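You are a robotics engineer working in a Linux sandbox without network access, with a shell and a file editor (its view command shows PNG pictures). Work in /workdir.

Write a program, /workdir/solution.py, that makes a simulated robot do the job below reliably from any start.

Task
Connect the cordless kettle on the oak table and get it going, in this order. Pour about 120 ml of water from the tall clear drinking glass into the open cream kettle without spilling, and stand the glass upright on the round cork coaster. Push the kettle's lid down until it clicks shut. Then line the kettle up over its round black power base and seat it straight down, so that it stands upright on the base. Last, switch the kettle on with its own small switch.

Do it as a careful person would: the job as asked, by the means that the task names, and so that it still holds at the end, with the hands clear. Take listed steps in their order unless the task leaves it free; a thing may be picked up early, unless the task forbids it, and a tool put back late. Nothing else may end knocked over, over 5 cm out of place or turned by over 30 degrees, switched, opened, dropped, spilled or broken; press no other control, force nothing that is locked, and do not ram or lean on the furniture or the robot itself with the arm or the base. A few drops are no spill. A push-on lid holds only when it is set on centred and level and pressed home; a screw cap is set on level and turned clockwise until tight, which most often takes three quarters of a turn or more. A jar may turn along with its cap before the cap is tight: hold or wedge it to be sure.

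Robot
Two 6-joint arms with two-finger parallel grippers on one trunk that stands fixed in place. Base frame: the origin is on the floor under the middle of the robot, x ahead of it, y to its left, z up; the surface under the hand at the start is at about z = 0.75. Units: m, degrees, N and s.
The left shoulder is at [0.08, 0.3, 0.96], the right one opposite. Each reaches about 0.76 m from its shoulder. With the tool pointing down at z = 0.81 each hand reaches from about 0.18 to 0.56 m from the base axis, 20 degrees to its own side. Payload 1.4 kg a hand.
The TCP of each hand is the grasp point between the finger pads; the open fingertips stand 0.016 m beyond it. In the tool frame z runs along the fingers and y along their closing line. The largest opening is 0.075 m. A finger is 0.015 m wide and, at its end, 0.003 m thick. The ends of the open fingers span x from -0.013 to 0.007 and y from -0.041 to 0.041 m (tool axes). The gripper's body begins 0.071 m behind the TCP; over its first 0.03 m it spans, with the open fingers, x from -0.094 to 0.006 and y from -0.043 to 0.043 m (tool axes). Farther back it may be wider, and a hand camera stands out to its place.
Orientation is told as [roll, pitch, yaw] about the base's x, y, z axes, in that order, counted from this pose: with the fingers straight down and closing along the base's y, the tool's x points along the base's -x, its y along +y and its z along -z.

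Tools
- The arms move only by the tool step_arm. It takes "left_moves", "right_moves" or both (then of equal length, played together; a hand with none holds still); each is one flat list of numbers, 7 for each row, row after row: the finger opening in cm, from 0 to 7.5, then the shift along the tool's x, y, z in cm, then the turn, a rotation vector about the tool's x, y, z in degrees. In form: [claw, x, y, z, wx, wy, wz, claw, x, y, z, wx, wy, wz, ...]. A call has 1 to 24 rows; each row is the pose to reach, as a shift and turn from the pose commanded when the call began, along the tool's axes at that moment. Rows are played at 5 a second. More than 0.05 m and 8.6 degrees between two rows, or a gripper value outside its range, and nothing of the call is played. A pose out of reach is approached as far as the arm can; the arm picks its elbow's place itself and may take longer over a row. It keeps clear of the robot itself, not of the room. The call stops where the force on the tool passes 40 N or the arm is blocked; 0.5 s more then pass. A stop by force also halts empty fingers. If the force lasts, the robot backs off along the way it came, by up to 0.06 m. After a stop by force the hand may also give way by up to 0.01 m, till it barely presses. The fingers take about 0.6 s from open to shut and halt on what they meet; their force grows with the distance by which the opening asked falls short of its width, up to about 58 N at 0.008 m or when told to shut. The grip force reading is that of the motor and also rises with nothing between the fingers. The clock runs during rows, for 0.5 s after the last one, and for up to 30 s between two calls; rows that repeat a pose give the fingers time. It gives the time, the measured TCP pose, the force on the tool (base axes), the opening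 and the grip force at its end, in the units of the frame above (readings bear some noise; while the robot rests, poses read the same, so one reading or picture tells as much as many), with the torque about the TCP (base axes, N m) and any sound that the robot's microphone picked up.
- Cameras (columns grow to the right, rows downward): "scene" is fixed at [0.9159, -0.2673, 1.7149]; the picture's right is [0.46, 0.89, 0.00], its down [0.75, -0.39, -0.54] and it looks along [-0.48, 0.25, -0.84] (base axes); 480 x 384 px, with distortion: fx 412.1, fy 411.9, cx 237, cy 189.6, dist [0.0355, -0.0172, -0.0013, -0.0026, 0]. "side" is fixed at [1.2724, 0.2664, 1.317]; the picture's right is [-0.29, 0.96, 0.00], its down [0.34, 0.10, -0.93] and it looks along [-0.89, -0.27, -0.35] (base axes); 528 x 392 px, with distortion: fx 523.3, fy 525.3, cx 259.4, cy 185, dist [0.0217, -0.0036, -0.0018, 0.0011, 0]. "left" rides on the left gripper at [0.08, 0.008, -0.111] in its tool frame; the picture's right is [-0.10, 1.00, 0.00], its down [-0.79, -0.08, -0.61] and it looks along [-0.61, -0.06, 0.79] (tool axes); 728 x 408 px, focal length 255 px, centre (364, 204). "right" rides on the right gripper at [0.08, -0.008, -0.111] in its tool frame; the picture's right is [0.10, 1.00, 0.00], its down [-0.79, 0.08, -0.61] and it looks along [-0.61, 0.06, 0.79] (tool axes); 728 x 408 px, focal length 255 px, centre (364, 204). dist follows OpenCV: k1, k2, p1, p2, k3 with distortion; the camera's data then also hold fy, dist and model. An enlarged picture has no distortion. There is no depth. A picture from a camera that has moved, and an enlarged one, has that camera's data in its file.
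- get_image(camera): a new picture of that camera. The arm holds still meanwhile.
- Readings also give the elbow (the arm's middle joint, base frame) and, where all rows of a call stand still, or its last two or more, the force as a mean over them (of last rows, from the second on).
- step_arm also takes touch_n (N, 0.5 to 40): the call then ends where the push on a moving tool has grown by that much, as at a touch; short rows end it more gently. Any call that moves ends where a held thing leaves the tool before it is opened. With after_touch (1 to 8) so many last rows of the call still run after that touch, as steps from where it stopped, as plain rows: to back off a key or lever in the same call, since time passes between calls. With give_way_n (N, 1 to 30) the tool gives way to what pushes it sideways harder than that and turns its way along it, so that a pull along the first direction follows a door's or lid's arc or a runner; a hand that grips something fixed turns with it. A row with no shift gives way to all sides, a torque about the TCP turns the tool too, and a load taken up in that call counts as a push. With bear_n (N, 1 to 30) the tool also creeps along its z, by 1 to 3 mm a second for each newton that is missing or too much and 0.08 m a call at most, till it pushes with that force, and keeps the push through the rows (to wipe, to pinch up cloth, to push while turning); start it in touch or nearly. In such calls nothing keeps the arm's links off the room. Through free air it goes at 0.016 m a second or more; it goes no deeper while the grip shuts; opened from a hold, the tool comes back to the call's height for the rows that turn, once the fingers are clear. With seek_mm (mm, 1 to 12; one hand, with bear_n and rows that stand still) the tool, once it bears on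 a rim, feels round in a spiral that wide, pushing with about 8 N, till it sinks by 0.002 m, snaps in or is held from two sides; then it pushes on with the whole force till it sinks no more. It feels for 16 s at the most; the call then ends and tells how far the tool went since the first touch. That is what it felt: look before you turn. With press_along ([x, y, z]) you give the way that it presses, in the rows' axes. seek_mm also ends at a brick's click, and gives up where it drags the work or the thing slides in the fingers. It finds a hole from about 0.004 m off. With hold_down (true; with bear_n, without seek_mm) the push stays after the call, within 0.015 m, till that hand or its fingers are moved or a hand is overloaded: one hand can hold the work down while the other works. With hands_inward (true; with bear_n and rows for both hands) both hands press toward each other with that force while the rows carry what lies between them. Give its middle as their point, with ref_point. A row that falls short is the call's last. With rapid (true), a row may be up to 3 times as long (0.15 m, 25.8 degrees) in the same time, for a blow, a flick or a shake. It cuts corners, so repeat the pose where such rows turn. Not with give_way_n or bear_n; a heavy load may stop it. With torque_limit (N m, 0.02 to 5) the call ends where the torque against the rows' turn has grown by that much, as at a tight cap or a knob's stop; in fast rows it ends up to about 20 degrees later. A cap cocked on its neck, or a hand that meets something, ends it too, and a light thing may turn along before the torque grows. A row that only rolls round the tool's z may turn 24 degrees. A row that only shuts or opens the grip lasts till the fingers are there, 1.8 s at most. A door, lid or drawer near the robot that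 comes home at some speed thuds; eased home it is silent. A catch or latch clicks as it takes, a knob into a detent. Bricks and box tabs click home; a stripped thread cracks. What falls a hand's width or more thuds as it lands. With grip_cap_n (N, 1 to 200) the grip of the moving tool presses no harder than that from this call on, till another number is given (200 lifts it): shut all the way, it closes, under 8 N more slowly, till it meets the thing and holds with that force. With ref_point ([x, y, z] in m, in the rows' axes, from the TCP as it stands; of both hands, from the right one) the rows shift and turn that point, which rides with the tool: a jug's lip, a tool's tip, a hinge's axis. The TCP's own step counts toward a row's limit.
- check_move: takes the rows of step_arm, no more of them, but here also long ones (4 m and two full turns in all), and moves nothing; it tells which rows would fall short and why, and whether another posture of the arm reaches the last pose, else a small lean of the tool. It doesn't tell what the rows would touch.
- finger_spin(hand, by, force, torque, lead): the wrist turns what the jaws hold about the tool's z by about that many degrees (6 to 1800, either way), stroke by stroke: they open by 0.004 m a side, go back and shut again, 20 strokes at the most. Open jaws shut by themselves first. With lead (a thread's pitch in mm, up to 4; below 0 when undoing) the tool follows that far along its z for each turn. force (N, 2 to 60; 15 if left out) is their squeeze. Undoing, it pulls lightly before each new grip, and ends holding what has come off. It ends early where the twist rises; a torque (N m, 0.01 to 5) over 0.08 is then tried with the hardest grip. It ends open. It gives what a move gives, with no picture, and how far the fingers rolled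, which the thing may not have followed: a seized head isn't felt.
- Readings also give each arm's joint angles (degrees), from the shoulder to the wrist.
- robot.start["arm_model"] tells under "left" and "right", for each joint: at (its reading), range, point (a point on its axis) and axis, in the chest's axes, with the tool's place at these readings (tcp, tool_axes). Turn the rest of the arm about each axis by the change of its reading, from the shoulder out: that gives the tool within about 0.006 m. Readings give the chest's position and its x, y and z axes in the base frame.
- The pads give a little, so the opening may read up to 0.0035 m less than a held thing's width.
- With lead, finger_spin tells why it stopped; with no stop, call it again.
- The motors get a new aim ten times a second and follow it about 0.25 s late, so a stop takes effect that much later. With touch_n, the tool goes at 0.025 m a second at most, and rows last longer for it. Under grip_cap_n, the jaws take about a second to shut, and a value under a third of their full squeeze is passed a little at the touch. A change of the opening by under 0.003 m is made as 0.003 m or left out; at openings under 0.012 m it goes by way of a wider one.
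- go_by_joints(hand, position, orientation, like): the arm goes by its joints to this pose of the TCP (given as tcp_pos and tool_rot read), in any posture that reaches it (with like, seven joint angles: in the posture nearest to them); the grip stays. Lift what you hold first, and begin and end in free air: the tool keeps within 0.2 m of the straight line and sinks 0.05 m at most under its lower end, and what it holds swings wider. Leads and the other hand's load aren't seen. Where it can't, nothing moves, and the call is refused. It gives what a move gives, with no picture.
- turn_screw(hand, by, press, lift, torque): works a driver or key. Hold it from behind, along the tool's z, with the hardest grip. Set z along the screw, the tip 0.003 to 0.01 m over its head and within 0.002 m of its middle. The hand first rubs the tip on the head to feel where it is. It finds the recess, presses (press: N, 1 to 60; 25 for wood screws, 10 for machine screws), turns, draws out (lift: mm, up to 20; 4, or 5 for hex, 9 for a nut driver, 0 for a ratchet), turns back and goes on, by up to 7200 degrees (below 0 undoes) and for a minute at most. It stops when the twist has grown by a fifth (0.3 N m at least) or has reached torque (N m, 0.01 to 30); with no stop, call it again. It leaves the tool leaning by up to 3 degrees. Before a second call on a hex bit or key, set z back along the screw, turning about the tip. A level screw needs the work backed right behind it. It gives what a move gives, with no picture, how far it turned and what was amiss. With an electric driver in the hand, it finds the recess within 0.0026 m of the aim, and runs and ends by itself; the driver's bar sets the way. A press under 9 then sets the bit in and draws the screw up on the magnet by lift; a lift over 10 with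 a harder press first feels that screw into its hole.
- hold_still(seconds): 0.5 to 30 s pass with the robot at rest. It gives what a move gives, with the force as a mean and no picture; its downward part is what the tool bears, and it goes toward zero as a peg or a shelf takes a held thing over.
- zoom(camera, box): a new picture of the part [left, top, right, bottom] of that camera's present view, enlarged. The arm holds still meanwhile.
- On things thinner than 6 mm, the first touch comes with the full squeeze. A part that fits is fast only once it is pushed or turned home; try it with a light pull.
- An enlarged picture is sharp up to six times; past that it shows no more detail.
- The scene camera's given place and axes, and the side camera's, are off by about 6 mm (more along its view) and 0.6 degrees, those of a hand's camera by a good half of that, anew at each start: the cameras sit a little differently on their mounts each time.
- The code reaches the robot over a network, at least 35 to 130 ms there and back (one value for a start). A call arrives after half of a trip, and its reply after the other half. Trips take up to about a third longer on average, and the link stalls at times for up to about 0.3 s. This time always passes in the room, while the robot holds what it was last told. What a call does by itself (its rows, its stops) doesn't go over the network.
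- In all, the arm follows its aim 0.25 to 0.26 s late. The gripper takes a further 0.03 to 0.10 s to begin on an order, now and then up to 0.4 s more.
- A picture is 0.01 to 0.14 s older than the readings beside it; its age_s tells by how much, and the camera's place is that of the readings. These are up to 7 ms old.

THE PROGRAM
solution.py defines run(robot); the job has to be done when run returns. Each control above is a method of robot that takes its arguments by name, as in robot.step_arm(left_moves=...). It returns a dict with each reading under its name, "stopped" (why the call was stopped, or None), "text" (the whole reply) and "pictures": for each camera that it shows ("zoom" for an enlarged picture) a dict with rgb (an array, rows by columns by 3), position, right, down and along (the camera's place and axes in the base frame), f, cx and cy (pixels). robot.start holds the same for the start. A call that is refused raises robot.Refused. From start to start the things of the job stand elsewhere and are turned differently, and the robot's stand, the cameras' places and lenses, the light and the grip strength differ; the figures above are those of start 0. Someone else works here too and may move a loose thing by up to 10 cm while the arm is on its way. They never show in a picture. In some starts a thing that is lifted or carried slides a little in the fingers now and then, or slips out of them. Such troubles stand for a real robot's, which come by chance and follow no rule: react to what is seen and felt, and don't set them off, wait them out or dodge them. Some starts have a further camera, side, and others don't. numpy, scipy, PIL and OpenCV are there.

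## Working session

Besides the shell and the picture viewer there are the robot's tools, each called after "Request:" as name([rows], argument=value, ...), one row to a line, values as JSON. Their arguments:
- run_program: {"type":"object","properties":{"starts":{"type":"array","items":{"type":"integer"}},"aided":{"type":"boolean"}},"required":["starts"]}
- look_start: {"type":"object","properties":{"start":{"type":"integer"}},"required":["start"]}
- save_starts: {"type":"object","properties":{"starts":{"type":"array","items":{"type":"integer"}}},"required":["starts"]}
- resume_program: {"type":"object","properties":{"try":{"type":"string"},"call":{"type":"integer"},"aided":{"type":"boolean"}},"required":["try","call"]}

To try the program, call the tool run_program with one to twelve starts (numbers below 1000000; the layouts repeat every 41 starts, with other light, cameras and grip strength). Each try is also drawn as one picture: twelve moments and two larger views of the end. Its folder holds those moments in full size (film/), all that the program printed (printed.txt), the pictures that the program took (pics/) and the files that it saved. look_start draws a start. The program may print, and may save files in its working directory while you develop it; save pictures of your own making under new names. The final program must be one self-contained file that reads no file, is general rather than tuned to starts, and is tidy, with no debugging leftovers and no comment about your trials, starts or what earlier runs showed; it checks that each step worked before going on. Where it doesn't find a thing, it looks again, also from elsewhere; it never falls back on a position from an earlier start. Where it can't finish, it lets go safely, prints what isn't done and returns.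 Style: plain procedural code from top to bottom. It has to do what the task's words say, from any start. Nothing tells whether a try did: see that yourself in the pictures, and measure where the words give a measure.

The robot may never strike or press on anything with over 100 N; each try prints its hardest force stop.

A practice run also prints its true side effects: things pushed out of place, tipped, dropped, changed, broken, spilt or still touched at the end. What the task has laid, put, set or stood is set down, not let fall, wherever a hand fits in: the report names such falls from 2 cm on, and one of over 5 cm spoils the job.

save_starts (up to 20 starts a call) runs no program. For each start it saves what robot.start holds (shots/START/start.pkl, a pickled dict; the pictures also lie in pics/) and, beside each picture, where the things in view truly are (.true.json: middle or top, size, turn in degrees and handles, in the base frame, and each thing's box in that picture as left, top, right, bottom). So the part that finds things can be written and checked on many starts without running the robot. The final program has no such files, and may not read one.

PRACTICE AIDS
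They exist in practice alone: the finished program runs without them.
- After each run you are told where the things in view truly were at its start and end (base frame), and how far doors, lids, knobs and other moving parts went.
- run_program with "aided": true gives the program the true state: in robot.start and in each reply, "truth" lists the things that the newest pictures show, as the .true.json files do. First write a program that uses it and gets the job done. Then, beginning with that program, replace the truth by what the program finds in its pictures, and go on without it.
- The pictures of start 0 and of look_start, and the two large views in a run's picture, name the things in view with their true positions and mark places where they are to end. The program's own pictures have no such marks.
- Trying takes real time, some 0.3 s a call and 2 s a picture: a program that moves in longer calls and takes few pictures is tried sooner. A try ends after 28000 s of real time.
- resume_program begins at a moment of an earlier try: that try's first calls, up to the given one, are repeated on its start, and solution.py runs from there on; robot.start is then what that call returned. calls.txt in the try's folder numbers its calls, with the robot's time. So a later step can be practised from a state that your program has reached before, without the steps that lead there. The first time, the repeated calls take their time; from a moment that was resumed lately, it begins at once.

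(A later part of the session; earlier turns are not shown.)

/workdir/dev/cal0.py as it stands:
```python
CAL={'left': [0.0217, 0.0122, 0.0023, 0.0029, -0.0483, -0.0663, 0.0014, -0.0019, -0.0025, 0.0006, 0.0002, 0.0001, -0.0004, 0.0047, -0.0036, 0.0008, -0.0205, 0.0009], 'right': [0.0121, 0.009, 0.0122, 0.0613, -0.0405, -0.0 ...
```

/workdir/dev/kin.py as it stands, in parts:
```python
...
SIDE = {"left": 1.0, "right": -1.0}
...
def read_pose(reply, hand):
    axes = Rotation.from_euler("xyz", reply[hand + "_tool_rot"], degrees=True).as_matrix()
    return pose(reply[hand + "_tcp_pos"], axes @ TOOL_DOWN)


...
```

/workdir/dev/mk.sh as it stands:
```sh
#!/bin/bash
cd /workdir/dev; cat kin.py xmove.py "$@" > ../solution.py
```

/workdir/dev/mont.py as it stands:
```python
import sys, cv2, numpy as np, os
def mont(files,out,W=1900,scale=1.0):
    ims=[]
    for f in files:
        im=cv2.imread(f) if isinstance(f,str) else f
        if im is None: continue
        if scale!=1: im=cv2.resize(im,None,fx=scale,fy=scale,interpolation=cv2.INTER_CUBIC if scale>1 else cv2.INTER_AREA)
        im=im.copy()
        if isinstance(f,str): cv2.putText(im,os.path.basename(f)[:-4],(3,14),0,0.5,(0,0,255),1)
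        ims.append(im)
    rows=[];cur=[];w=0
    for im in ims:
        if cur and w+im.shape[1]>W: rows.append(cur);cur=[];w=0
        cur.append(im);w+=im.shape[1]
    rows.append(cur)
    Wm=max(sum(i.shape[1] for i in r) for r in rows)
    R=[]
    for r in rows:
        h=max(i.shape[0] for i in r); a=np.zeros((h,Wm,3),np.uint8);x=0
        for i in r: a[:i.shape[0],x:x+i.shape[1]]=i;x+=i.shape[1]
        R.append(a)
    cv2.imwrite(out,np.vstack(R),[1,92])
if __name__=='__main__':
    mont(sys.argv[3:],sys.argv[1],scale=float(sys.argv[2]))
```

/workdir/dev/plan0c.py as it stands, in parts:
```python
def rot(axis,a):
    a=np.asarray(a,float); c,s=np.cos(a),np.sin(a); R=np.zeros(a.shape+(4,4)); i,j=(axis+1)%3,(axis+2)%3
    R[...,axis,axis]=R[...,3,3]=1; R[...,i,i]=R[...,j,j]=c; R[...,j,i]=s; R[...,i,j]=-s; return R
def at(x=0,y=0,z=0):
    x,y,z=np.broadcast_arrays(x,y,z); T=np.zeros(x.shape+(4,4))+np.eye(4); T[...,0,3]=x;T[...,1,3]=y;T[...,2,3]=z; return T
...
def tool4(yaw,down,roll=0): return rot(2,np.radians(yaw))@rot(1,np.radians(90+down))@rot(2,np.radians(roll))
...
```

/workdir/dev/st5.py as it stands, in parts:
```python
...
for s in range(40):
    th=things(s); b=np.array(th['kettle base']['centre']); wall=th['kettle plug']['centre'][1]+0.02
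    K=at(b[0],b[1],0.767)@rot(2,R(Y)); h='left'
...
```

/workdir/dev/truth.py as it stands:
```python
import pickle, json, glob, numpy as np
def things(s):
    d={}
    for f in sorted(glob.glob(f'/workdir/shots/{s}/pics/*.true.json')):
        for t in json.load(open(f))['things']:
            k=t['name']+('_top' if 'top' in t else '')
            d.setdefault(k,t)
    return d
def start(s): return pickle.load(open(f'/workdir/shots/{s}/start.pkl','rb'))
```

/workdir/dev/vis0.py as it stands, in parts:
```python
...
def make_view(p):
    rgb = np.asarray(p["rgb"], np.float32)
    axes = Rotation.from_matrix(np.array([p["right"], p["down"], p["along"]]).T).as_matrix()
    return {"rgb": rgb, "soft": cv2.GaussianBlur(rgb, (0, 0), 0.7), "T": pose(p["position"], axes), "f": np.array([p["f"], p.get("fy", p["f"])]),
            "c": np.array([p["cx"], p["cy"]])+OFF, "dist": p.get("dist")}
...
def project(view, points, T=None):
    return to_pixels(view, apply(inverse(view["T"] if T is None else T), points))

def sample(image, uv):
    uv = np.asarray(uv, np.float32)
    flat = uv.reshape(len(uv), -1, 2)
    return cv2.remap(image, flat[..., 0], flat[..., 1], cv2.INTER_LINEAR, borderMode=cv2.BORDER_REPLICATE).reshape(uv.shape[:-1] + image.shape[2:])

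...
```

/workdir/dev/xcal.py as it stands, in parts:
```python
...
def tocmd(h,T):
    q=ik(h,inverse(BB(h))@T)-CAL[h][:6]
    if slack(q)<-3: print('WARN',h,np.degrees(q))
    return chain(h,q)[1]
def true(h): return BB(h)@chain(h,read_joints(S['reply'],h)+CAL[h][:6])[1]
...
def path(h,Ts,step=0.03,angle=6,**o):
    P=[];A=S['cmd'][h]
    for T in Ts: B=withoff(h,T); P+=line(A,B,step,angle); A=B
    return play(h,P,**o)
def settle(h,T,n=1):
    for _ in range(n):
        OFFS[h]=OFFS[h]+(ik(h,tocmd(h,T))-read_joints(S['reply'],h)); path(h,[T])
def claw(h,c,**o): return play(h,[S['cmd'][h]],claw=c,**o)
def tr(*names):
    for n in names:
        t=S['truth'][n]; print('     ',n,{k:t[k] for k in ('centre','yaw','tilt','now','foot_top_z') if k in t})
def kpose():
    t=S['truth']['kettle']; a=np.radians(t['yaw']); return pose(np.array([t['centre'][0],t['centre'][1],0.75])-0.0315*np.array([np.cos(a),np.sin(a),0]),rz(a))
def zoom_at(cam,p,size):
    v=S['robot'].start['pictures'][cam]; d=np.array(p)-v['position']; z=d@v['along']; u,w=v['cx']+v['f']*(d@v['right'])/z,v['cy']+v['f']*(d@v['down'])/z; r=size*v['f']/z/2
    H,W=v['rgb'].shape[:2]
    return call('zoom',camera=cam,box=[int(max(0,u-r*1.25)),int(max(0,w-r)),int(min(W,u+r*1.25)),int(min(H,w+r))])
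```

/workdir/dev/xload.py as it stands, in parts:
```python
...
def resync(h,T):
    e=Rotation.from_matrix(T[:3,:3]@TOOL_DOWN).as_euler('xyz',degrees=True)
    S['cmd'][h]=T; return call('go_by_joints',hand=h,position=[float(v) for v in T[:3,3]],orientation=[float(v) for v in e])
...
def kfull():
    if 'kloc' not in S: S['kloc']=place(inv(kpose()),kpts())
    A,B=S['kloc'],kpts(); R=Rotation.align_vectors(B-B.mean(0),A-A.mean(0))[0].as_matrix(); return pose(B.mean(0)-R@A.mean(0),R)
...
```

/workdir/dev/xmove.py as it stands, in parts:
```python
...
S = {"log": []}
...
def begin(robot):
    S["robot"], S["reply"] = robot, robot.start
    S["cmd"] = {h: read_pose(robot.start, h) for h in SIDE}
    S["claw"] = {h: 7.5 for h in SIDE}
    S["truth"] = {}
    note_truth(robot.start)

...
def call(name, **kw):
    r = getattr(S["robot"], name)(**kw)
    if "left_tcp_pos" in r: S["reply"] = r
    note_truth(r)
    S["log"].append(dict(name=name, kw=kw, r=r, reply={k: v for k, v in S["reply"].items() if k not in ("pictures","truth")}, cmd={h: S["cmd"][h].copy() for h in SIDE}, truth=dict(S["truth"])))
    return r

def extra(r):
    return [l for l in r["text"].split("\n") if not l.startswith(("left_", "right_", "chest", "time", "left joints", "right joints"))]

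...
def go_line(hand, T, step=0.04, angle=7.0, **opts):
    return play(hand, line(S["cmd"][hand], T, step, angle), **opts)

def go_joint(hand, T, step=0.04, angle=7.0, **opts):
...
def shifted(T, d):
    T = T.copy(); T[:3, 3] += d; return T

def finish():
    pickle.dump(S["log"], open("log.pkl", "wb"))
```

```bash
cd /workdir; cut -c1-190 runs/012_start0/printed.txt | head -64 | grep -v "^      rows.*\[\]$" | sed 's/dq \[.*\] w/w/'; cd runs/012_start0/pics; ls *.png | tr '\n' ' '
```

```text
   in       K [0.478 0.01  0.75 ] ypr [94.  0.  0.] foot 0.75 tcp in K [ 79.  -2. 145.] down 49.6 dp 8 w 0.0446 
   press    K [0.478 0.01  0.75 ] ypr [94.  0.  0.] foot 0.75 tcp in K [ 79.   1. 135.] down 51.8 dp 16 w 0.0277 
   grip     K [0.479 0.009 0.75 ] ypr [94.7  0.2  0.1] foot 0.75 tcp in K [ 79.   2. 136.] down 51.9 dp 16 w 0.0205 
base [0.431, 0.361, 0.761]
   lift     K [0.477 0.007 0.786] ypr [93.9  0.8  0. ] foot 0.785 tcp in K [ 80.  -0. 139.] down 51.5 dp 83 w 0.0201 
   over     K [0.425 0.352 0.805] ypr [-138.5   -2.5   -0.3] foot 0.801 tcp in K [ 76.  -2. 138.] down 48.6 dp 65 w 0.0205 
   align    K [0.428 0.363 0.801] ypr [-138.1   -2.7   -0.8] foot 0.796 tcp in K [ 77.  -2. 138.] down 48.5 dp 71 w 0.0205 
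   align    K [0.43  0.362 0.799] ypr [-138.5   -2.7   -1.1] foot 0.794 tcp in K [ 76.  -2. 139.] down 48.6 dp 72 w 0.0205 
   landed (0, 0) K [0.44  0.363 0.773] ypr [-138.3   -0.6    0.2] foot 0.771 tcp in K [ 78.  -2. 136.] down 50.8 dp 3 w 0.0205 
      kettle base {'centre': [0.431, 0.361, 0.761], 'yaw': -53.0, 'tilt': 0, 'foot_top_z': [0.75, 0.773]}
   lift     K [0.434 0.361 0.8  ] ypr [-137.9   -2.5   -0.5] foot 0.795 tcp in K [ 76.  -3. 138.] down 48.8 dp 70 w 0.0205 
   align    K [0.421 0.351 0.793] ypr [-138.1   -5.5   -1. ] foot 0.785 tcp in K [ 78.  -2. 140.] down 46.1 dp 70 w 0.0208 
   align    K [0.438 0.36  0.796] ypr [-138.1   -5.    -0.6] foot 0.788 tcp in K [ 76.  -2. 141.] down 46.0 dp 71 w 0.0208 
   landed (0.006, 0) K [0.452 0.365 0.772] ypr [-138.7    0.8    0.4] foot 0.77 tcp in K [ 81.  -2. 139.] down 52.6 dp 6 w 0.0208 
      kettle base {'centre': [0.432, 0.362, 0.761], 'yaw': -54.0, 'tilt': 0, 'foot_top_z': [0.75, 0.773]}
   lift     K [0.438 0.361 0.793] ypr [-138.3   -5.    -1.1] foot 0.785 tcp in K [ 76.  -2. 141.] down 46.0 dp 73 w 0.0208 
   align    K [0.413 0.363 0.796] ypr [-138.1   -4.9   -0.5] foot 0.788 tcp in K [ 77.  -1. 140.] down 46.1 dp 69 w 0.0208 
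   align    K [0.433 0.369 0.797] ypr [-137.5   -4.5   -0.4] foot 0.791 tcp in K [ 76.  -3. 140.] down 46.1 dp 71 w 0.0208 
   landed (0, 0.01) K [0.442 0.37  0.772] ypr [-138.6   -1.5    0.1] foot 0.77 tcp in K [ 79.  -3. 138.] down 49.5 dp 7 w 0.0208 
      kettle base {'centre': [0.432, 0.363, 0.761], 'yaw': -54.0, 'tilt': 0, 'foot_top_z': [0.75, 0.773]}
   lift     K [0.431 0.368 0.793] ypr [-138.1   -5.    -0.6] foot 0.785 tcp in K [ 76.  -2. 141.] down 45.8 dp 74 w 0.0208 
   align    K [0.407 0.343 0.794] ypr [-137.8   -5.4   -0.5] foot 0.787 tcp in K [ 77.  -2. 140.] down 45.9 dp 66 w 0.0208 
   align    K [0.414 0.363 0.796] ypr [-137.8   -5.    -0.9] foot 0.788 tcp in K [ 76.  -2. 141.] down 46.0 dp 70 w 0.0208 
   landed (-0.014, 0) K [0.428 0.365 0.773] ypr [-138.5   -1.     0.1] foot 0.771 tcp in K [ 80.  -2. 138.] down 50.2 dp 7 w 0.0208 
      kettle base {'centre': [0.432, 0.363, 0.761], 'yaw': -54.0, 'tilt': 0, 'foot_top_z': [0.75, 0.773]}
   wiggle   K [0.44  0.37  0.772] ypr [-137.8   -0.1   -0.6] foot 0.771 tcp in K [ 80.  -2. 139.] down 51.5 dp 8 w 0.0208 
      kettle base {'centre': [0.439, 0.365, 0.761], 'yaw': -54.0, 'tilt': 0, 'foot_top_z': [0.75, 0.773]}
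   wiggle   K [0.44  0.37  0.771] ypr [-139.6    2.4    0.8] foot 0.764 tcp in K [ 82.  -3. 140.] down 54.8 dp 11 w 0.0208 
      kettle base {'centre': [0.439, 0.366, 0.761], 'yaw': -55.0, 'tilt': 0, 'foot_top_z': [0.75, 0.773]}
   wiggle   K [0.439 0.371 0.771] ypr [-138.3    4.2    0.3] foot 0.761 tcp in K [ 85.  -1. 140.] down 56.2 dp 2 w 0.0208 
      kettle base {'centre': [0.439, 0.367, 0.761], 'yaw': -55.0, 'tilt': 0, 'foot_top_z': [0.75, 0.773]}
   wiggle   K [0.439 0.371 0.77 ] ypr [-137.8    3.5    0.7] foot 0.761 tcp in K [ 83.  -3. 140.] down 55.6 dp 6 w 0.0208 
      kettle base {'centre': [0.439, 0.367, 0.761], 'yaw': -55.0, 'tilt': 0, 'foot_top_z': [0.75, 0.773]}
   open     K [0.439 0.371 0.771] ypr [-137.8    3.6    0.5] foot 0.761 tcp in K [ 81.  -5. 140.] down 55.7 dp 2 w 0.0446 
   off      K [0.439 0.371 0.771] ypr [-137.8    3.6    0.5] foot 0.761 tcp in K [123.  -7. 191.] down 56.2 dp 6 w 0.0446 
[ 38.378    3.4081 158.1204 -14.3688 -36.2519  46.3876]
66 press 0.01 t 184.3 pos [0.316  0.41   0.8113] dp [1.5 0.9 3.7] q [ 35.9  -0.3 157.5 -10.3 -32.5  49.2] w 0.0 3
      kettle switch {'centre': [0.331, 0.404, 0.788], 'now': 0.0}
            K [0.439 0.371 0.771] ypr [-137.8    3.6    0.5] foot 0.761 tcp in K [  64. -110.   46.] down 45.0 dp 4 w 0.0 
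67 press 0 t 185.3 pos [0.3156 0.4093 0.8013] dp [1.4 0.3 3.6] q [ 35.9   2.6 158.5 -14.4 -32.5  49.2] w 0.0 39.0
      kettle switch {'centre': [0.331, 0.404, 0.785], 'now': 3.6}
            K [0.439 0.371 0.77 ] ypr [-137.8    3.5    0.7] foot 0.761 tcp in K [  65. -110.   37.] down 44.9 dp 4 w 0.0 
68 press -0.005 t 186.1 pos [0.316  0.4097 0.7953] dp [2.  0.7 2.6] q [ 35.9   4.6 158.8 -16.6 -32.5  49.2] w 0.0
106_scene.png 107_side.png 111_right.png 112_zoom.png 115_right.png 116_zoom.png 118_right.png 119_zoom.png 120_zoom.png 132_left.png 134_left.png 135_zoom.png 136_zoom.png 141_left.png 142_zoom.png 148_left.png 149_zoom.png 155_left.png 156_zoom.png 162_left.png 163_zoom.png 173_zoom.png 177_left.png 178_zoom.png 189_left.png 190_zoom.png 191_zoom.png 195_scene.png 
```

```bash
cd /workdir/runs/012_start0/pics; python3 /workdir/dev/mont.py /workdir/v/a.jpg 0.8 112_zoom.png 116_zoom.png 119_zoom.png 120_zoom.png 134_left.png 135_zoom.png 136_zoom.png 162_left.png 163_zoom.png 173_zoom.png 177_left.png 178_zoom.png; cd /workdir; python3 - <<'E'
import sys; sys.path.insert(0,'dev')
from truth import *
th=things(0)
for k in ('kettle','kettle base','kettle base_top','tall glass'): print(th[k])
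import json; print([k for k in json.load(open(glob.glob('shots/0/pics/*scene.true.json')[0]))])
E
```

```text
{'name': 'kettle', 'centre': [0.548, -0.017, 0.848], 'size': [0.219, 0.156, 0.196], 'yaw': 136.0, 'tilt': 0, 'foot_top_z': [0.75, 0.946], 'handles': [[0.481, 0.048, 0.863]], 'box': [0, 190, 191, 408]}
{'name': 'kettle base', 'centre': [0.431, 0.361, 0.761], 'size': [0.179, 0.179, 0.023], 'yaw': -53.0, 'tilt': 0, 'foot_top_z': [0.75, 0.773], 'box': [338, 43, 533, 224]}
{'name': 'kettle base', 'top': [0.431, 0.361, 0.767], 'size': [0.02, 0.02], 'yaw': -53.0}
{'name': 'tall glass', 'centre': [0.517, -0.22, 0.838], 'size': [0.06, 0.06, 0.176], 'yaw': -179.0, 'tilt': 0, 'foot_top_z': [0.75, 0.926], 'box': [0, 204, 7, 221]}
['time_s', 'things']
```

View /workdir/v/a.jpg

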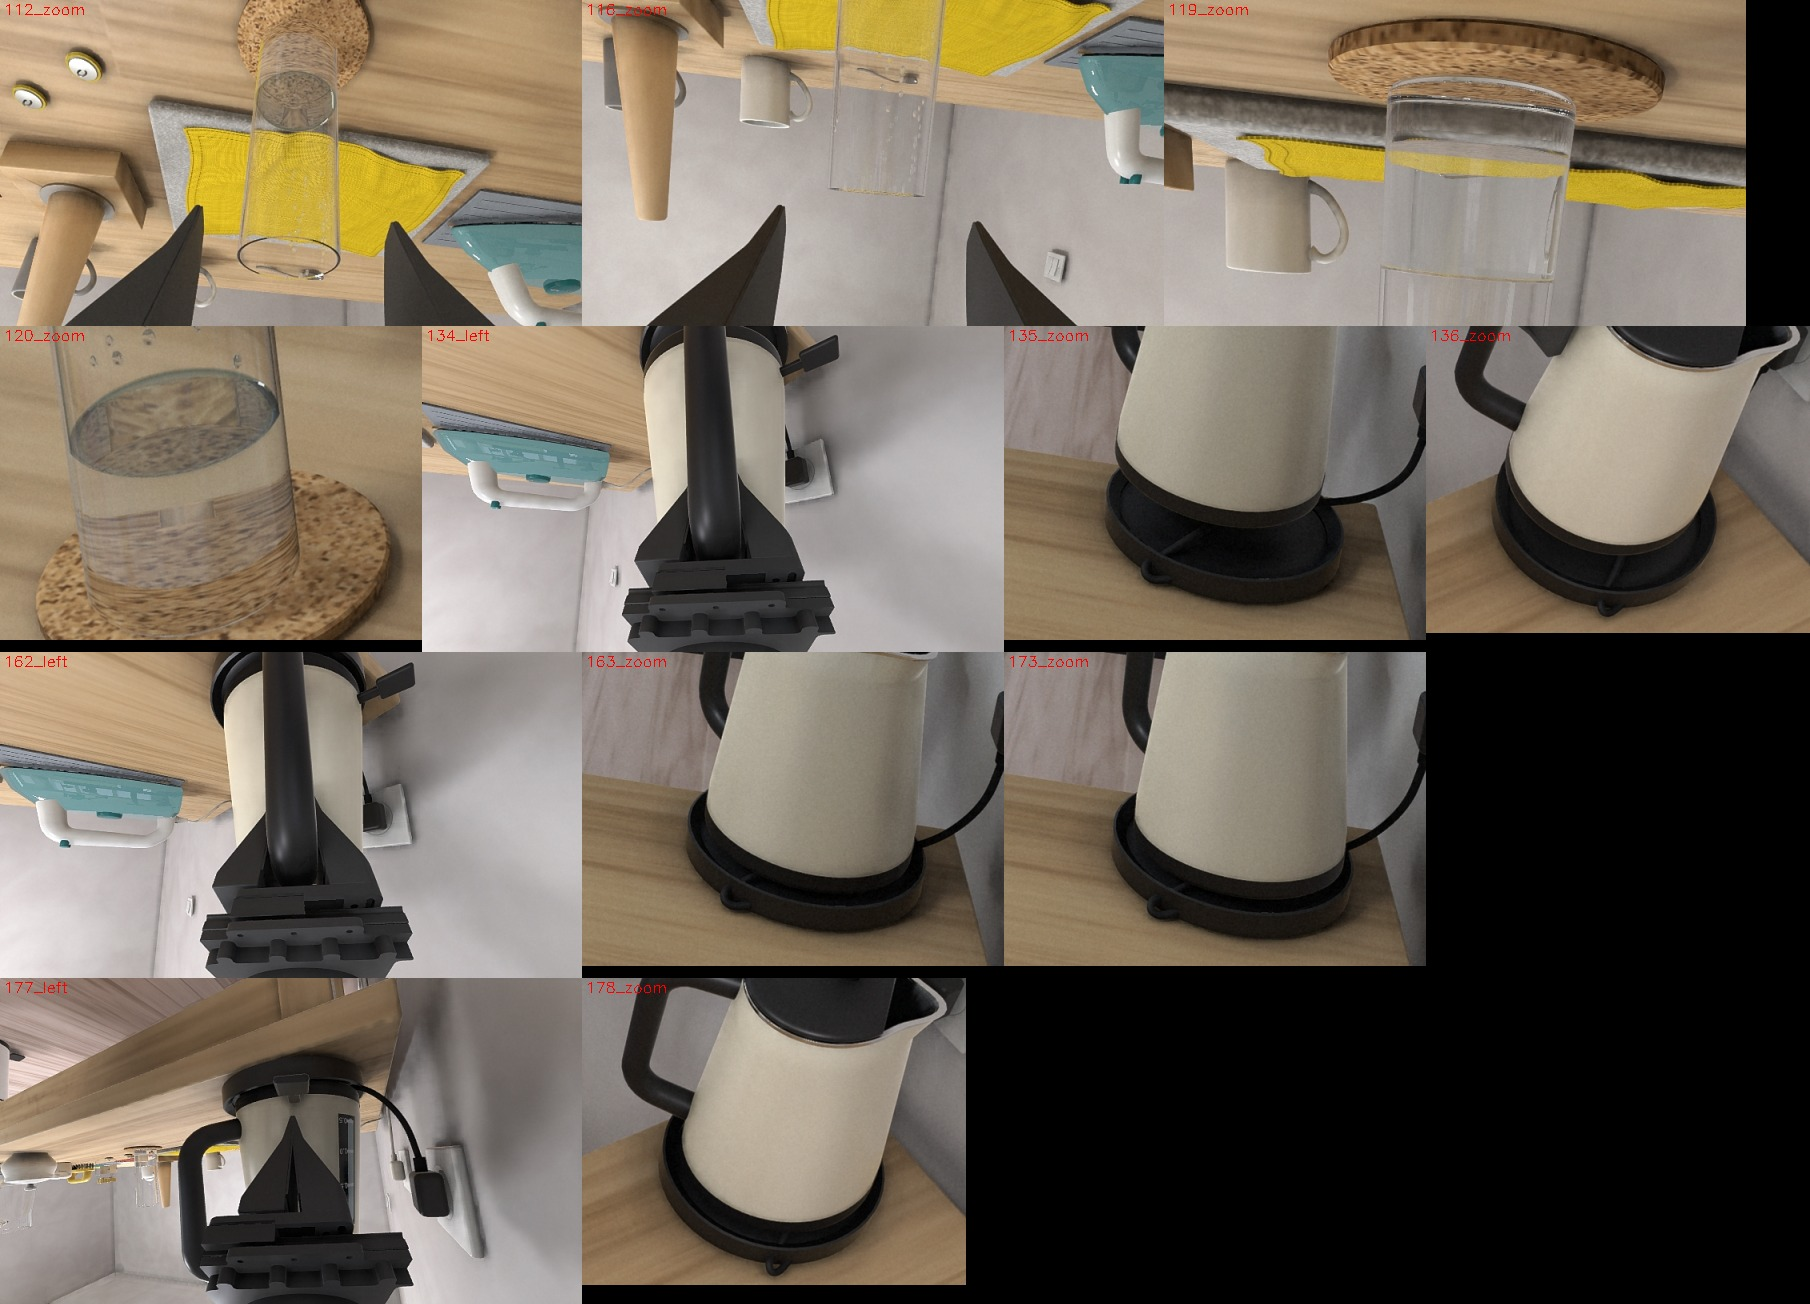

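```bash
cd /workdir; cat > dev/t8.py <<'E'
import sys; sys.path.insert(0,'/workdir/dev')
from vis0 import *; from truth import *
ims=[]
for s in range(40):
    th=things(s); b=np.array(th['kettle base']['centre']); v=make_view(start(s)['pictures']['left']); uv=project(v,b+[0,0,0.006])
    if 100<uv[0]<620 and 60<uv[1]<170:
        x,y=np.meshgrid(np.arange(-.11,.11,.0005),np.arange(-.11,.11,.0005)); im=sample(v['rgb'],project(v,np.stack([b[0]+x,b[1]+y,0*x+0.767],-1)))
        ims.append((np.clip(im/110,0,1)**0.7*255).astype(np.uint8)[:,:,::-1]); print(s,uv)
ims=ims[:8]
cv2.imwrite('v/a.png',np.vstack([np.hstack(ims[:4]),np.hstack(ims[4:8])]) if len(ims)==8 else np.hstack(ims[:4]))
E
python3 dev/t8.py | wc -l
```

```text
18
```

View /workdir/v/a.png

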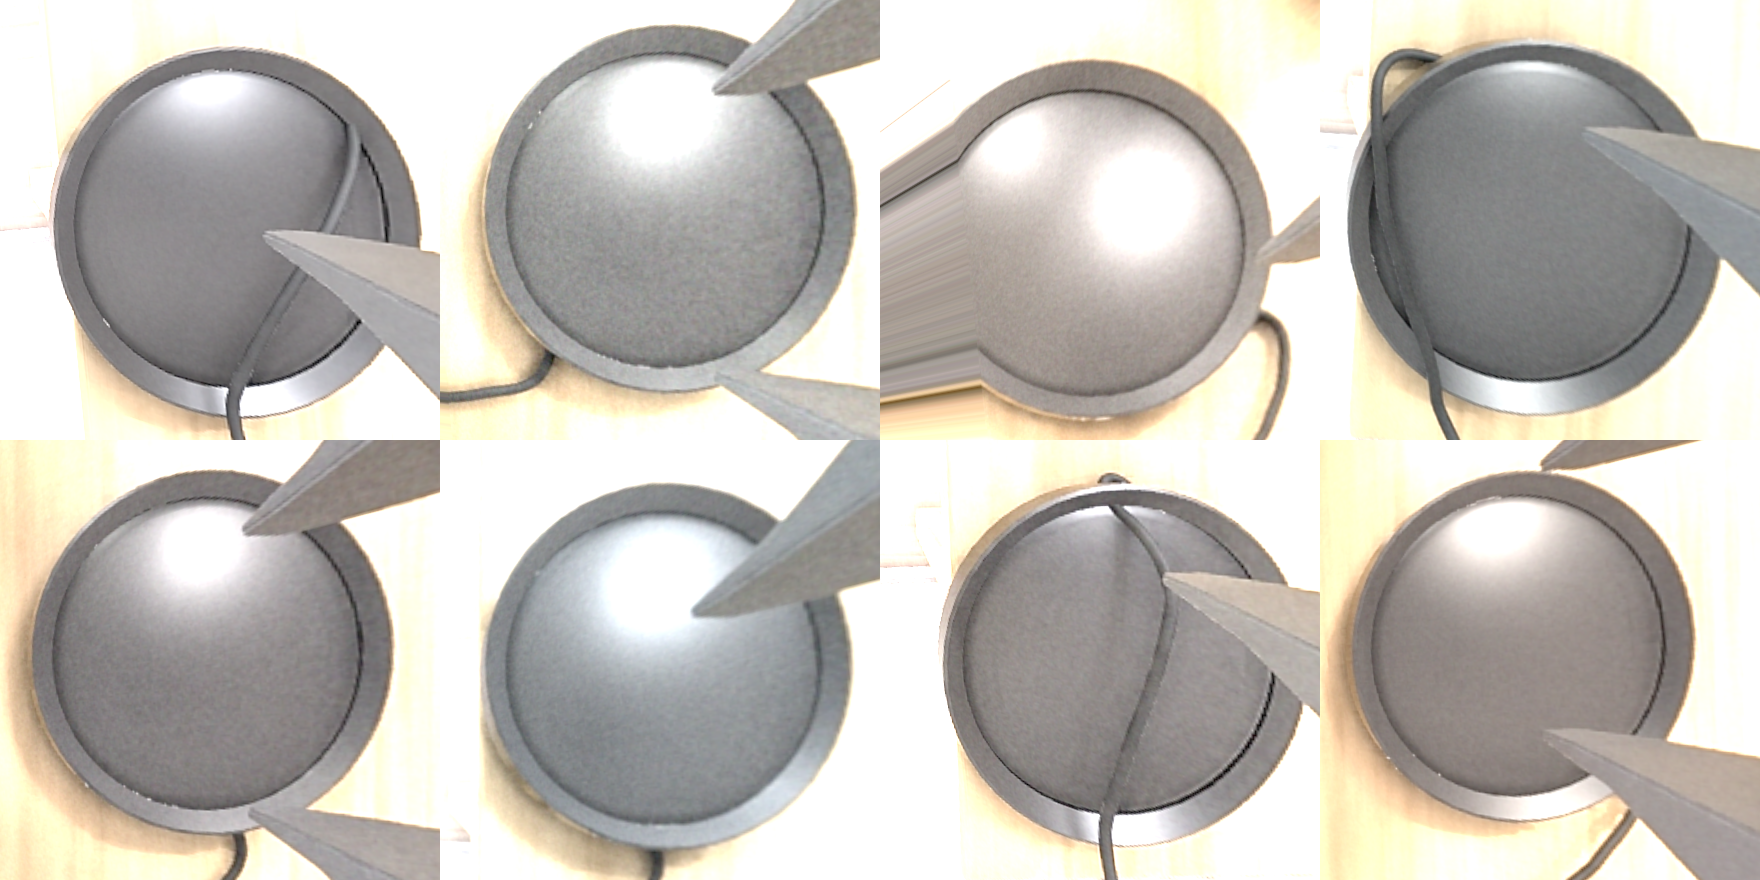

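```bash
cd /workdir; cat > dev/t8.py <<'E'
import sys; sys.path.insert(0,'/workdir/dev')
from vis0 import *; from truth import *
ims=[];L=[]
for s in range(40):
    th=things(s); b=np.array(th['kettle base']['centre']); v=make_view(start(s)['pictures']['left']); uv=project(v,b+[0,0,0.006])
    if not(60<uv[0]<660 and 30<uv[1]<200): v=make_view(start(s)['pictures']['scene'])
    x,y=np.meshgrid(np.arange(-.14,.14,.0013),np.arange(.17,-.13,-.0013)); im=sample(v['rgb'],project(v,np.stack([b[0]+x,b[1]+y,0*x+0.767],-1)))
    im=(np.clip(im/190,0,1)**0.6*255).astype(np.uint8)[:,:,::-1].copy(); yaw=th['kettle base']['yaw']; p=np.array(th['kettle plug']['centre'])-b if 'kettle plug' in th else np.zeros(3)
    cv2.putText(im,'%d y%d p%d,%d'%(s,yaw,p[0]*100,p[1]*100),(3,14),0,.5,(0,0,255),1); L.append((yaw%360,s,im))
ims=[l[2] for l in sorted(L,key=lambda l:l[:2])]
cv2.imwrite('v/a.jpg',np.vstack([np.hstack(ims[i:i+8]) for i in range(0,40,8)]))
E
python3 dev/t8.py
```

```text
(no output)
```

View /workdir/v/a.jpg

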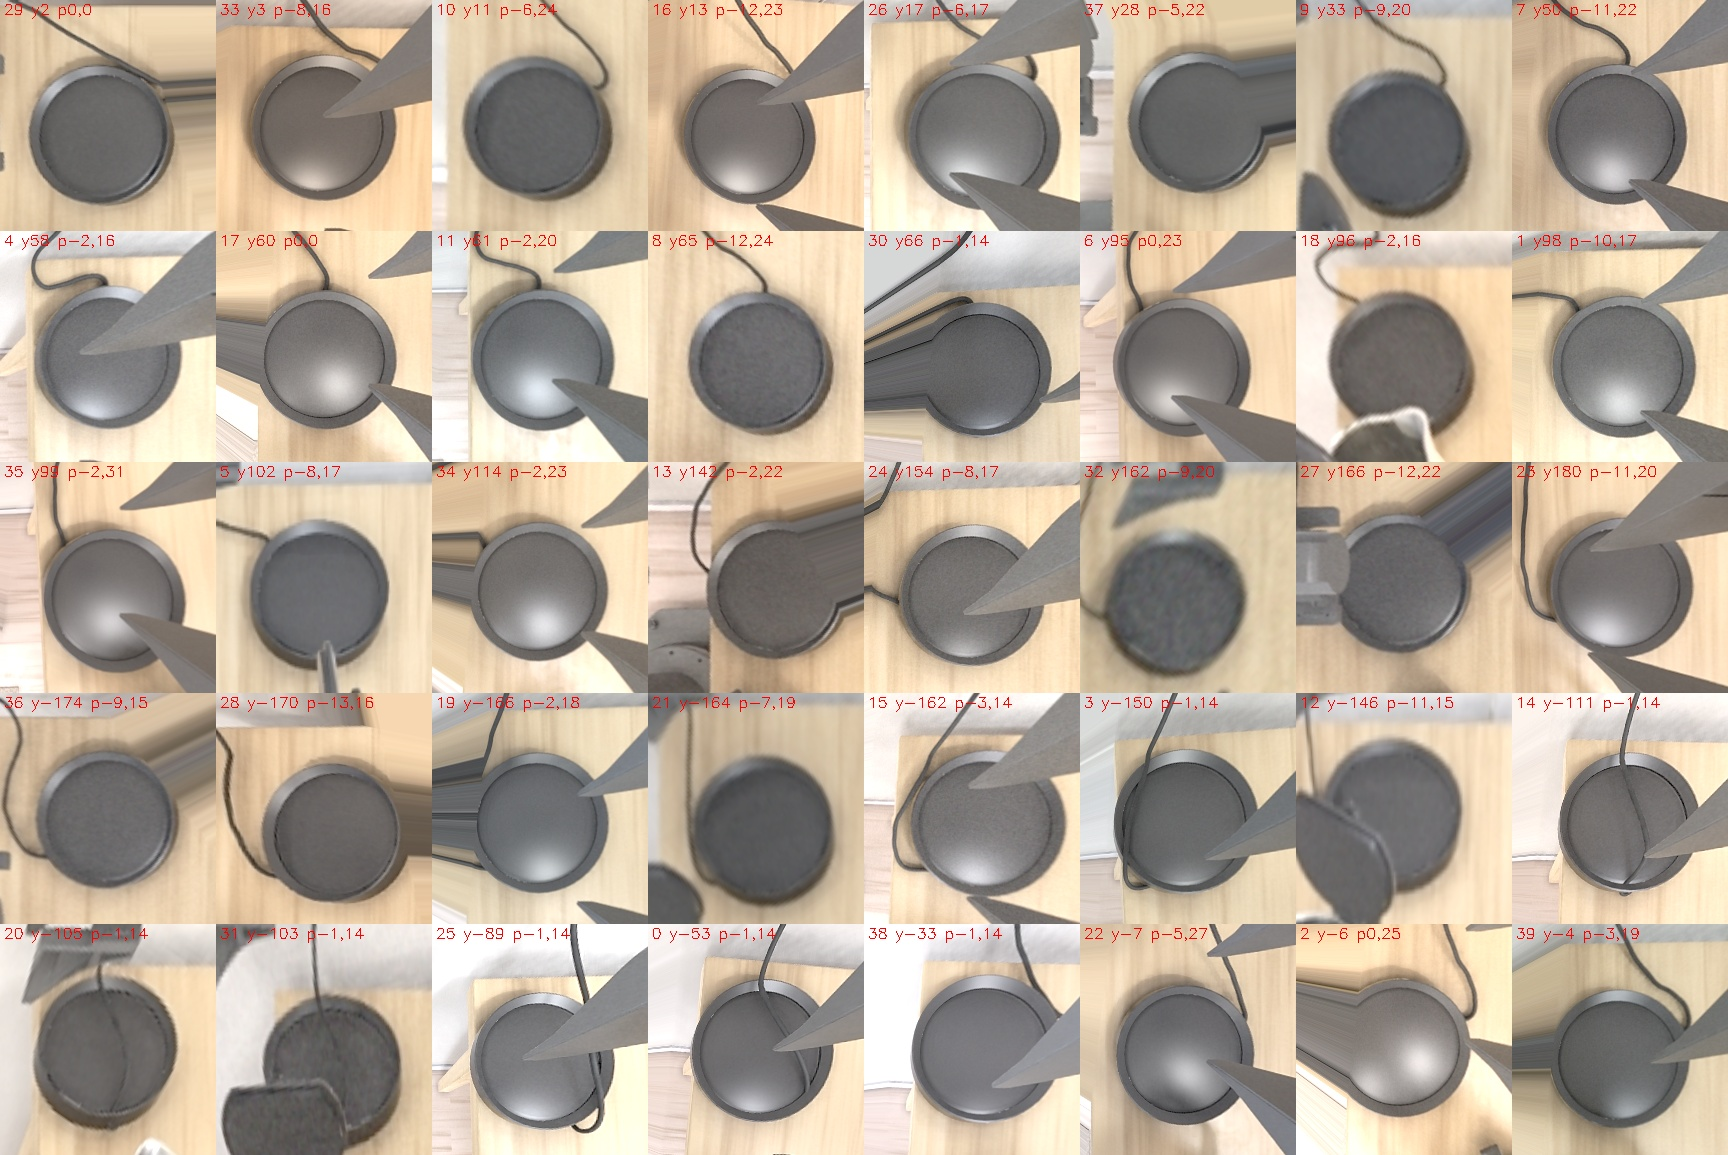

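```bash
cd /workdir/dev; grep -n "18[0-9]\.[0-9] s" ../runs/012_start0/calls.txt | cut -c1-60; cat > e10.py <<'E'
def run(robot):
  R=np.radians
  robot.start=dict(robot.start); begin(robot)
  robot.start['pictures']={c:call('get_image',camera=c)['pictures'][c] for c in ('scene','side')}; kfull()
  try:
    h='left'; S['claw'][h]=0; resync(h,shifted(read_pose(robot.start,h),[0,0,0.01])); b=[0.439,0.367]
    T=at(0.439,0.371,0.771)@rot(2,R(-137.8))@rot(1,R(3.6))@rot(2,R(-60))@at(0.1165,0,0.026)@tool4(180,45)@at(z=-0.016)
    path(h,[at(z=0.025)@T]); settle(h,at(z=0.025)@T); call('zoom',camera=h,box=[280,20,460,160])
    for z in (0.005,0,-0.002,-0.004,-0.006,-0.008):
        path(h,[at(z=z)@T],step=0.005); print(z,extra(S['reply']),S['reply']['left_force'],end=''); tr('kettle switch')
        if S['truth']['kettle switch']['now']>13: break
    path(h,[at(z=0.025)@T]); print(extra(S['reply'])); tr('kettle switch','kettle'); call('zoom',camera=h,box=[280,20,460,160])
    for i in range(3): call('hold_still',seconds=10); print(extra(S['reply'])); call('get_image',camera='scene'); tr('kettle switch','kettle')
    call('zoom',camera=h,box=[280,20,460,160]); zoom_at('side',[b[0],b[1],0.88],0.3)
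  finally: finish()
E
./mk.sh plan0c.py cal0.py xcal.py xload.py e10.py
```

```text
149:149 180.8 s step_arm
150:150 182.2 s step_arm
151:151 183.0 s step_arm
152:152 183.0 s get_image
153:153 183.1 s zoom
154:154 184.3 s step_arm
155:155 185.3 s step_arm
156:156 186.1 s step_arm
157:157 186.9 s step_arm
158:158 187.7 s step_arm
159:159 188.5 s step_arm
160:160 189.5 s step_arm
```

Request:
resume_program(try="012_start0", call=151, aided=true)

```text
start 0: the program ran to its end; ended at 224 s after 21 calls; force stops 0; side effects: none; picture: runs/013_start0/film.png
truly, at the start (base frame, m): tall glass middle [0.517, -0.22, 0.838], turned -179.0 degrees; kettle middle [0.548, -0.017, 0.848], turned 136.0 degrees; coaster middle [0.619, -0.216, 0.753], turned 92.0 degrees; kettle lid middle [0.532, -0.002, 1.006], turned to 81.8 degrees (shut 0.0, open 82.0); kettle base top [0.431, 0.361, 0.767], turned -53.0 degrees; kettle switch middle [0.598, 0.069, 0.772], turned to 0.0 degrees (shut 0.0, open 14.0); sugar bowl lid middle [0.43, -0.36, 0.826], turned 90.0 degrees; sugar bowl middle [0.43, -0.36, 0.782], turned 90.0 degrees; kettle base middle [0.431, 0.361, 0.761], turned -53.0 degrees; kettle base cord middle [0.451, 0.4, 0.79]; kettle plug middle [0.42, 0.508, 0.89], turned 0.0 degrees; water jug middle [0.45, -0.6, 0.855], turned 120.0 degrees; upholstery button middle [0.675, -0.39, 0.758], turned 90.0 degrees; iron plug middle [0.67, 0.508, 0.89], turned 0.0 degrees; lid middle [0.71, -0.6, 0.839], turned 90.0 degrees; dial middle [0.6, -0.68, 0.798], turned to 0.0 degrees (shut 0.0, open 355.0)
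truly, at the end (base frame, m): tall glass middle [0.626, -0.218, 0.844], turned -144.0 degrees; kettle middle [0.409, 0.347, 0.866], turned -137.0 degrees; coaster middle [0.619, -0.216, 0.753], turned 91.0 degrees; kettle lid middle [0.424, 0.363, 0.968], turned to -0.0 degrees (shut 0.0, open 82.0); kettle switch middle [0.331, 0.404, 0.778], turned to 14.0 degrees (shut 0.0, open 14.0); kettle base middle [0.442, 0.369, 0.761], turned -55.0 degrees; kettle base cord middle [0.462, 0.409, 0.782]; kettle plug middle [0.42, 0.508, 0.89], turned 0.0 degrees; sugar bowl lid middle [0.43, -0.36, 0.826], turned 90.0 degrees; sugar bowl middle [0.43, -0.36, 0.782], turned 90.0 degrees; iron plug middle [0.67, 0.508, 0.89], turned 0.0 degrees; water jug middle [0.45, -0.6, 0.855], turned 120.0 degrees
truly, parts that move: kettle lid turns from 0 (shut) to 82 (open) degrees: 81.8 at the start, -0 to 81.8 on the way, -0 at the end; kettle switch turns from 0 (shut) to 14 (open) degrees: 0 at the start, 0 to 14 on the way, 14 at the end; dial turns from 0 (shut) to 355 (open) degrees: 0 at the start, 0 to 0 on the way, 0 at the end; iron heat dial turns from 0 (shut) to 270 (open) degrees: 0 at the start, 0 to 0 on the way, 0 at the end
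0.005 [] [-1.2, 0.4, 3.5]      kettle switch {'centre': [0.33, 0.404, 0.787], 'now': 0.0}
0 [] [-0.9, 0.4, 4.4]      kettle switch {'centre': [0.33, 0.404, 0.787], 'now': 0.4}
-0.002 [] [-0.8, 0.6, 3.4]      kettle switch {'centre': [0.33, 0.404, 0.786], 'now': 1.9}
-0.004 [] [-1.2, 0.2, 3.7]      kettle switch {'centre': [0.33, 0.404, 0.784], 'now': 5.2}
-0.006 ['heard: click'] [-0.8, 1.0, 1.8]      kettle switch {'centre': [0.331, 0.404, 0.778], 'now': 14.0}
[]
      kettle switch {'centre': [0.331, 0.404, 0.778], 'now': 14.0}
      kettle {'centre': [0.409, 0.347, 0.866], 'yaw': -137.0, 'tilt': 3, 'foot_top_z': [0.761, 0.971]}
[]
      kettle switch {'centre': [0.331, 0.404, 0.778], 'now': 14.0}
      kettle {'centre': [0.409, 0.347, 0.866], 'yaw': -137.0, 'tilt': 3, 'foot_top_z': [0.761, 0.971]}
[]
      kettle switch {'centre': [0.331, 0.404, 0.778], 'now': 14.0}
      kettle {'centre': [0.409, 0.347, 0.866], 'yaw': -137.0, 'tilt': 3, 'foot_top_z': [0.761, 0.971]}
[]
      kettle switch {'centre': [0.331, 0.404, 0.778], 'now': 14.0}
      kettle {'centre': [0.409, 0.347, 0.866], 'yaw': -137.0, 'tilt': 3, 'foot_top_z': [0.761, 0.971]}
```

```bash
cd /workdir/dev; python3 mont.py ../v/a.jpg 0.8 ../runs/013_start0/pics/*zoom.png; cat > e11.py <<'E'
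def run(robot):
  R=np.radians
  begin(robot); kfull()
  try:
    for h in SIDE: go_line(h,shifted(S['cmd'][h],[0,0,0.1]))
    h='left'; claw(h,0)
    T=kpose()@rot(2,R(-60))@at(0.1165,0,0.026)@tool4(225,50)@at(z=-0.016)
    go_joint(h,tocmd(h,at(z=0.06)@T)); path(h,[at(z=0.025)@T]); settle(h,at(z=0.025)@T)
    for z in (0.005,0,-0.002,-0.004,-0.006,-0.008,-0.01,-0.012,-0.015):
        path(h,[at(z=z)@T],step=0.005); print(z,extra(S['reply']),S['reply']['left_force'],end=''); tr('kettle switch')
        if S['truth']['kettle switch']['now']>13: break
    path(h,[at(z=0.025)@T]); print(extra(S['reply'])); tr('kettle switch','kettle')
    call('hold_still',seconds=5); print(extra(S['reply'])); call('get_image',camera='scene'); tr('kettle switch','kettle')
  finally: finish()
E
./mk.sh plan0c.py cal0.py xcal.py xload.py e11.py
```

```text
(no output)
```

Request:
run_program(starts=[0], aided=true)

```text
start 0: the program ran to its end; ended at 20 s after 15 calls; force stops 0; side effects: kettle switch is still touched; picture: runs/014_start0/film.png
truly, at the start (base frame, m): tall glass middle [0.517, -0.22, 0.838], turned -179.0 degrees; kettle middle [0.548, -0.017, 0.848], turned 136.0 degrees; coaster middle [0.619, -0.216, 0.753], turned 92.0 degrees; kettle lid middle [0.532, -0.002, 1.006], turned to 81.8 degrees (shut 0.0, open 82.0); kettle base top [0.431, 0.361, 0.767], turned -53.0 degrees; kettle switch middle [0.598, 0.069, 0.772], turned to 0.0 degrees (shut 0.0, open 14.0); sugar bowl lid middle [0.43, -0.36, 0.826], turned 90.0 degrees; sugar bowl middle [0.43, -0.36, 0.782], turned 90.0 degrees; kettle base middle [0.431, 0.361, 0.761], turned -53.0 degrees; kettle base cord middle [0.451, 0.4, 0.79]; kettle plug middle [0.42,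 0.508, 0.89], turned 0.0 degrees; water jug middle [0.45, -0.6, 0.855], turned 120.0 degrees; upholstery button middle [0.675, -0.39, 0.758], turned 90.0 degrees; iron plug middle [0.67, 0.508, 0.89], turned 0.0 degrees; lid middle [0.71, -0.6, 0.839], turned 90.0 degrees; dial middle [0.6, -0.68, 0.798], turned to 0.0 degrees (shut 0.0, open 355.0)
truly, at the end (base frame, m): tall glass middle [0.517, -0.22, 0.838], turned -179.0 degrees; kettle middle [0.548, -0.017, 0.848], turned 136.0 degrees; coaster middle [0.619, -0.216, 0.753], turned 92.0 degrees; kettle lid middle [0.532, -0.002, 1.006], turned to 81.8 degrees (shut 0.0, open 82.0); kettle base top [0.431, 0.361, 0.767], turned -53.0 degrees; kettle switch middle [0.598, 0.069, 0.771], turned to 1.9 degrees (shut 0.0, open 14.0); sugar bowl lid middle [0.43, -0.36, 0.826], turned 90.0 degrees; sugar bowl middle [0.43, -0.36, 0.782], turned 90.0 degrees; silicone iron rest middle [0.83, 0.17, 0.753], turned 90.0 degrees; iron middle [0.83, 0.17, 0.832], turned 90.0 degrees; iron heat dial middle [0.83, 0.185, 0.835], turned to 0.0 degrees (shut 0.0, open 270.0); kettle base middle [0.431, 0.361, 0.761], turned -53.0 degrees; armrest cover middle [0.82, -0.166, 0.765], its own corners [[0.944, -0.323, 0.765], [0.943, -0.029, 0.765], [0.716, -0.019, 0.769], [0.716, -0.311, 0.766]], 100% lying open; kettle base cord middle [0.451, 0.4, 0.79]; water jug middle [0.45, -0.6, 0.855], turned 120.0 degrees; pressing board middle [0.822, -0.17, 0.757], turned 90.0 degrees
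truly, parts that move: kettle lid turns from 0 (shut) to 82 (open) degrees: 81.8 at the start, 81.8 to 81.8 on the way, 81.8 at the end; kettle switch turns from 0 (shut) to 14 (open) degrees: 0 at the start, 0 to 13.3 on the way, 1.9 at the end; dial turns from 0 (shut) to 355 (open) degrees: 0 at the start, 0 to 0 on the way, 0 at the end; iron heat dial turns from 0 (shut) to 270 (open) degrees: 0 at the start, 0 to 0 on the way, 0 at the end
0.005 [] [-0.2, 0.2, 2.0]      kettle switch {'centre': [0.598, 0.069, 0.772], 'now': 0.1}
0 [] [4.2, -0.9, 1.8]      kettle switch {'centre': [0.598, 0.069, 0.771], 'now': 1.1}
-0.002 [] [0.0, 0.6, 3.2]      kettle switch {'centre': [0.598, 0.069, 0.771], 'now': 1.3}
-0.004 [] [0.8, -0.2, 1.3]      kettle switch {'centre': [0.598, 0.069, 0.768], 'now': 6.0}
-0.006 [] [0.3, 0.4, 2.8]      kettle switch {'centre': [0.598, 0.068, 0.766], 'now': 9.3}
-0.008 ['heard: click'] [0.4, -0.4, 2.4]      kettle switch {'centre': [0.598, 0.068, 0.763], 'now': 13.3}
[]
      kettle switch {'centre': [0.598, 0.069, 0.768], 'now': 6.1}
      kettle {'centre': [0.548, -0.017, 0.848], 'yaw': 136.0, 'tilt': 0, 'foot_top_z': [0.75, 0.946]}
[]
      kettle switch {'centre': [0.598, 0.069, 0.771], 'now': 2.0}
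      kettle {'centre': [0.548, -0.017, 0.848], 'yaw': 136.0, 'tilt': 0, 'foot_top_z': [0.75, 0.946]}
```

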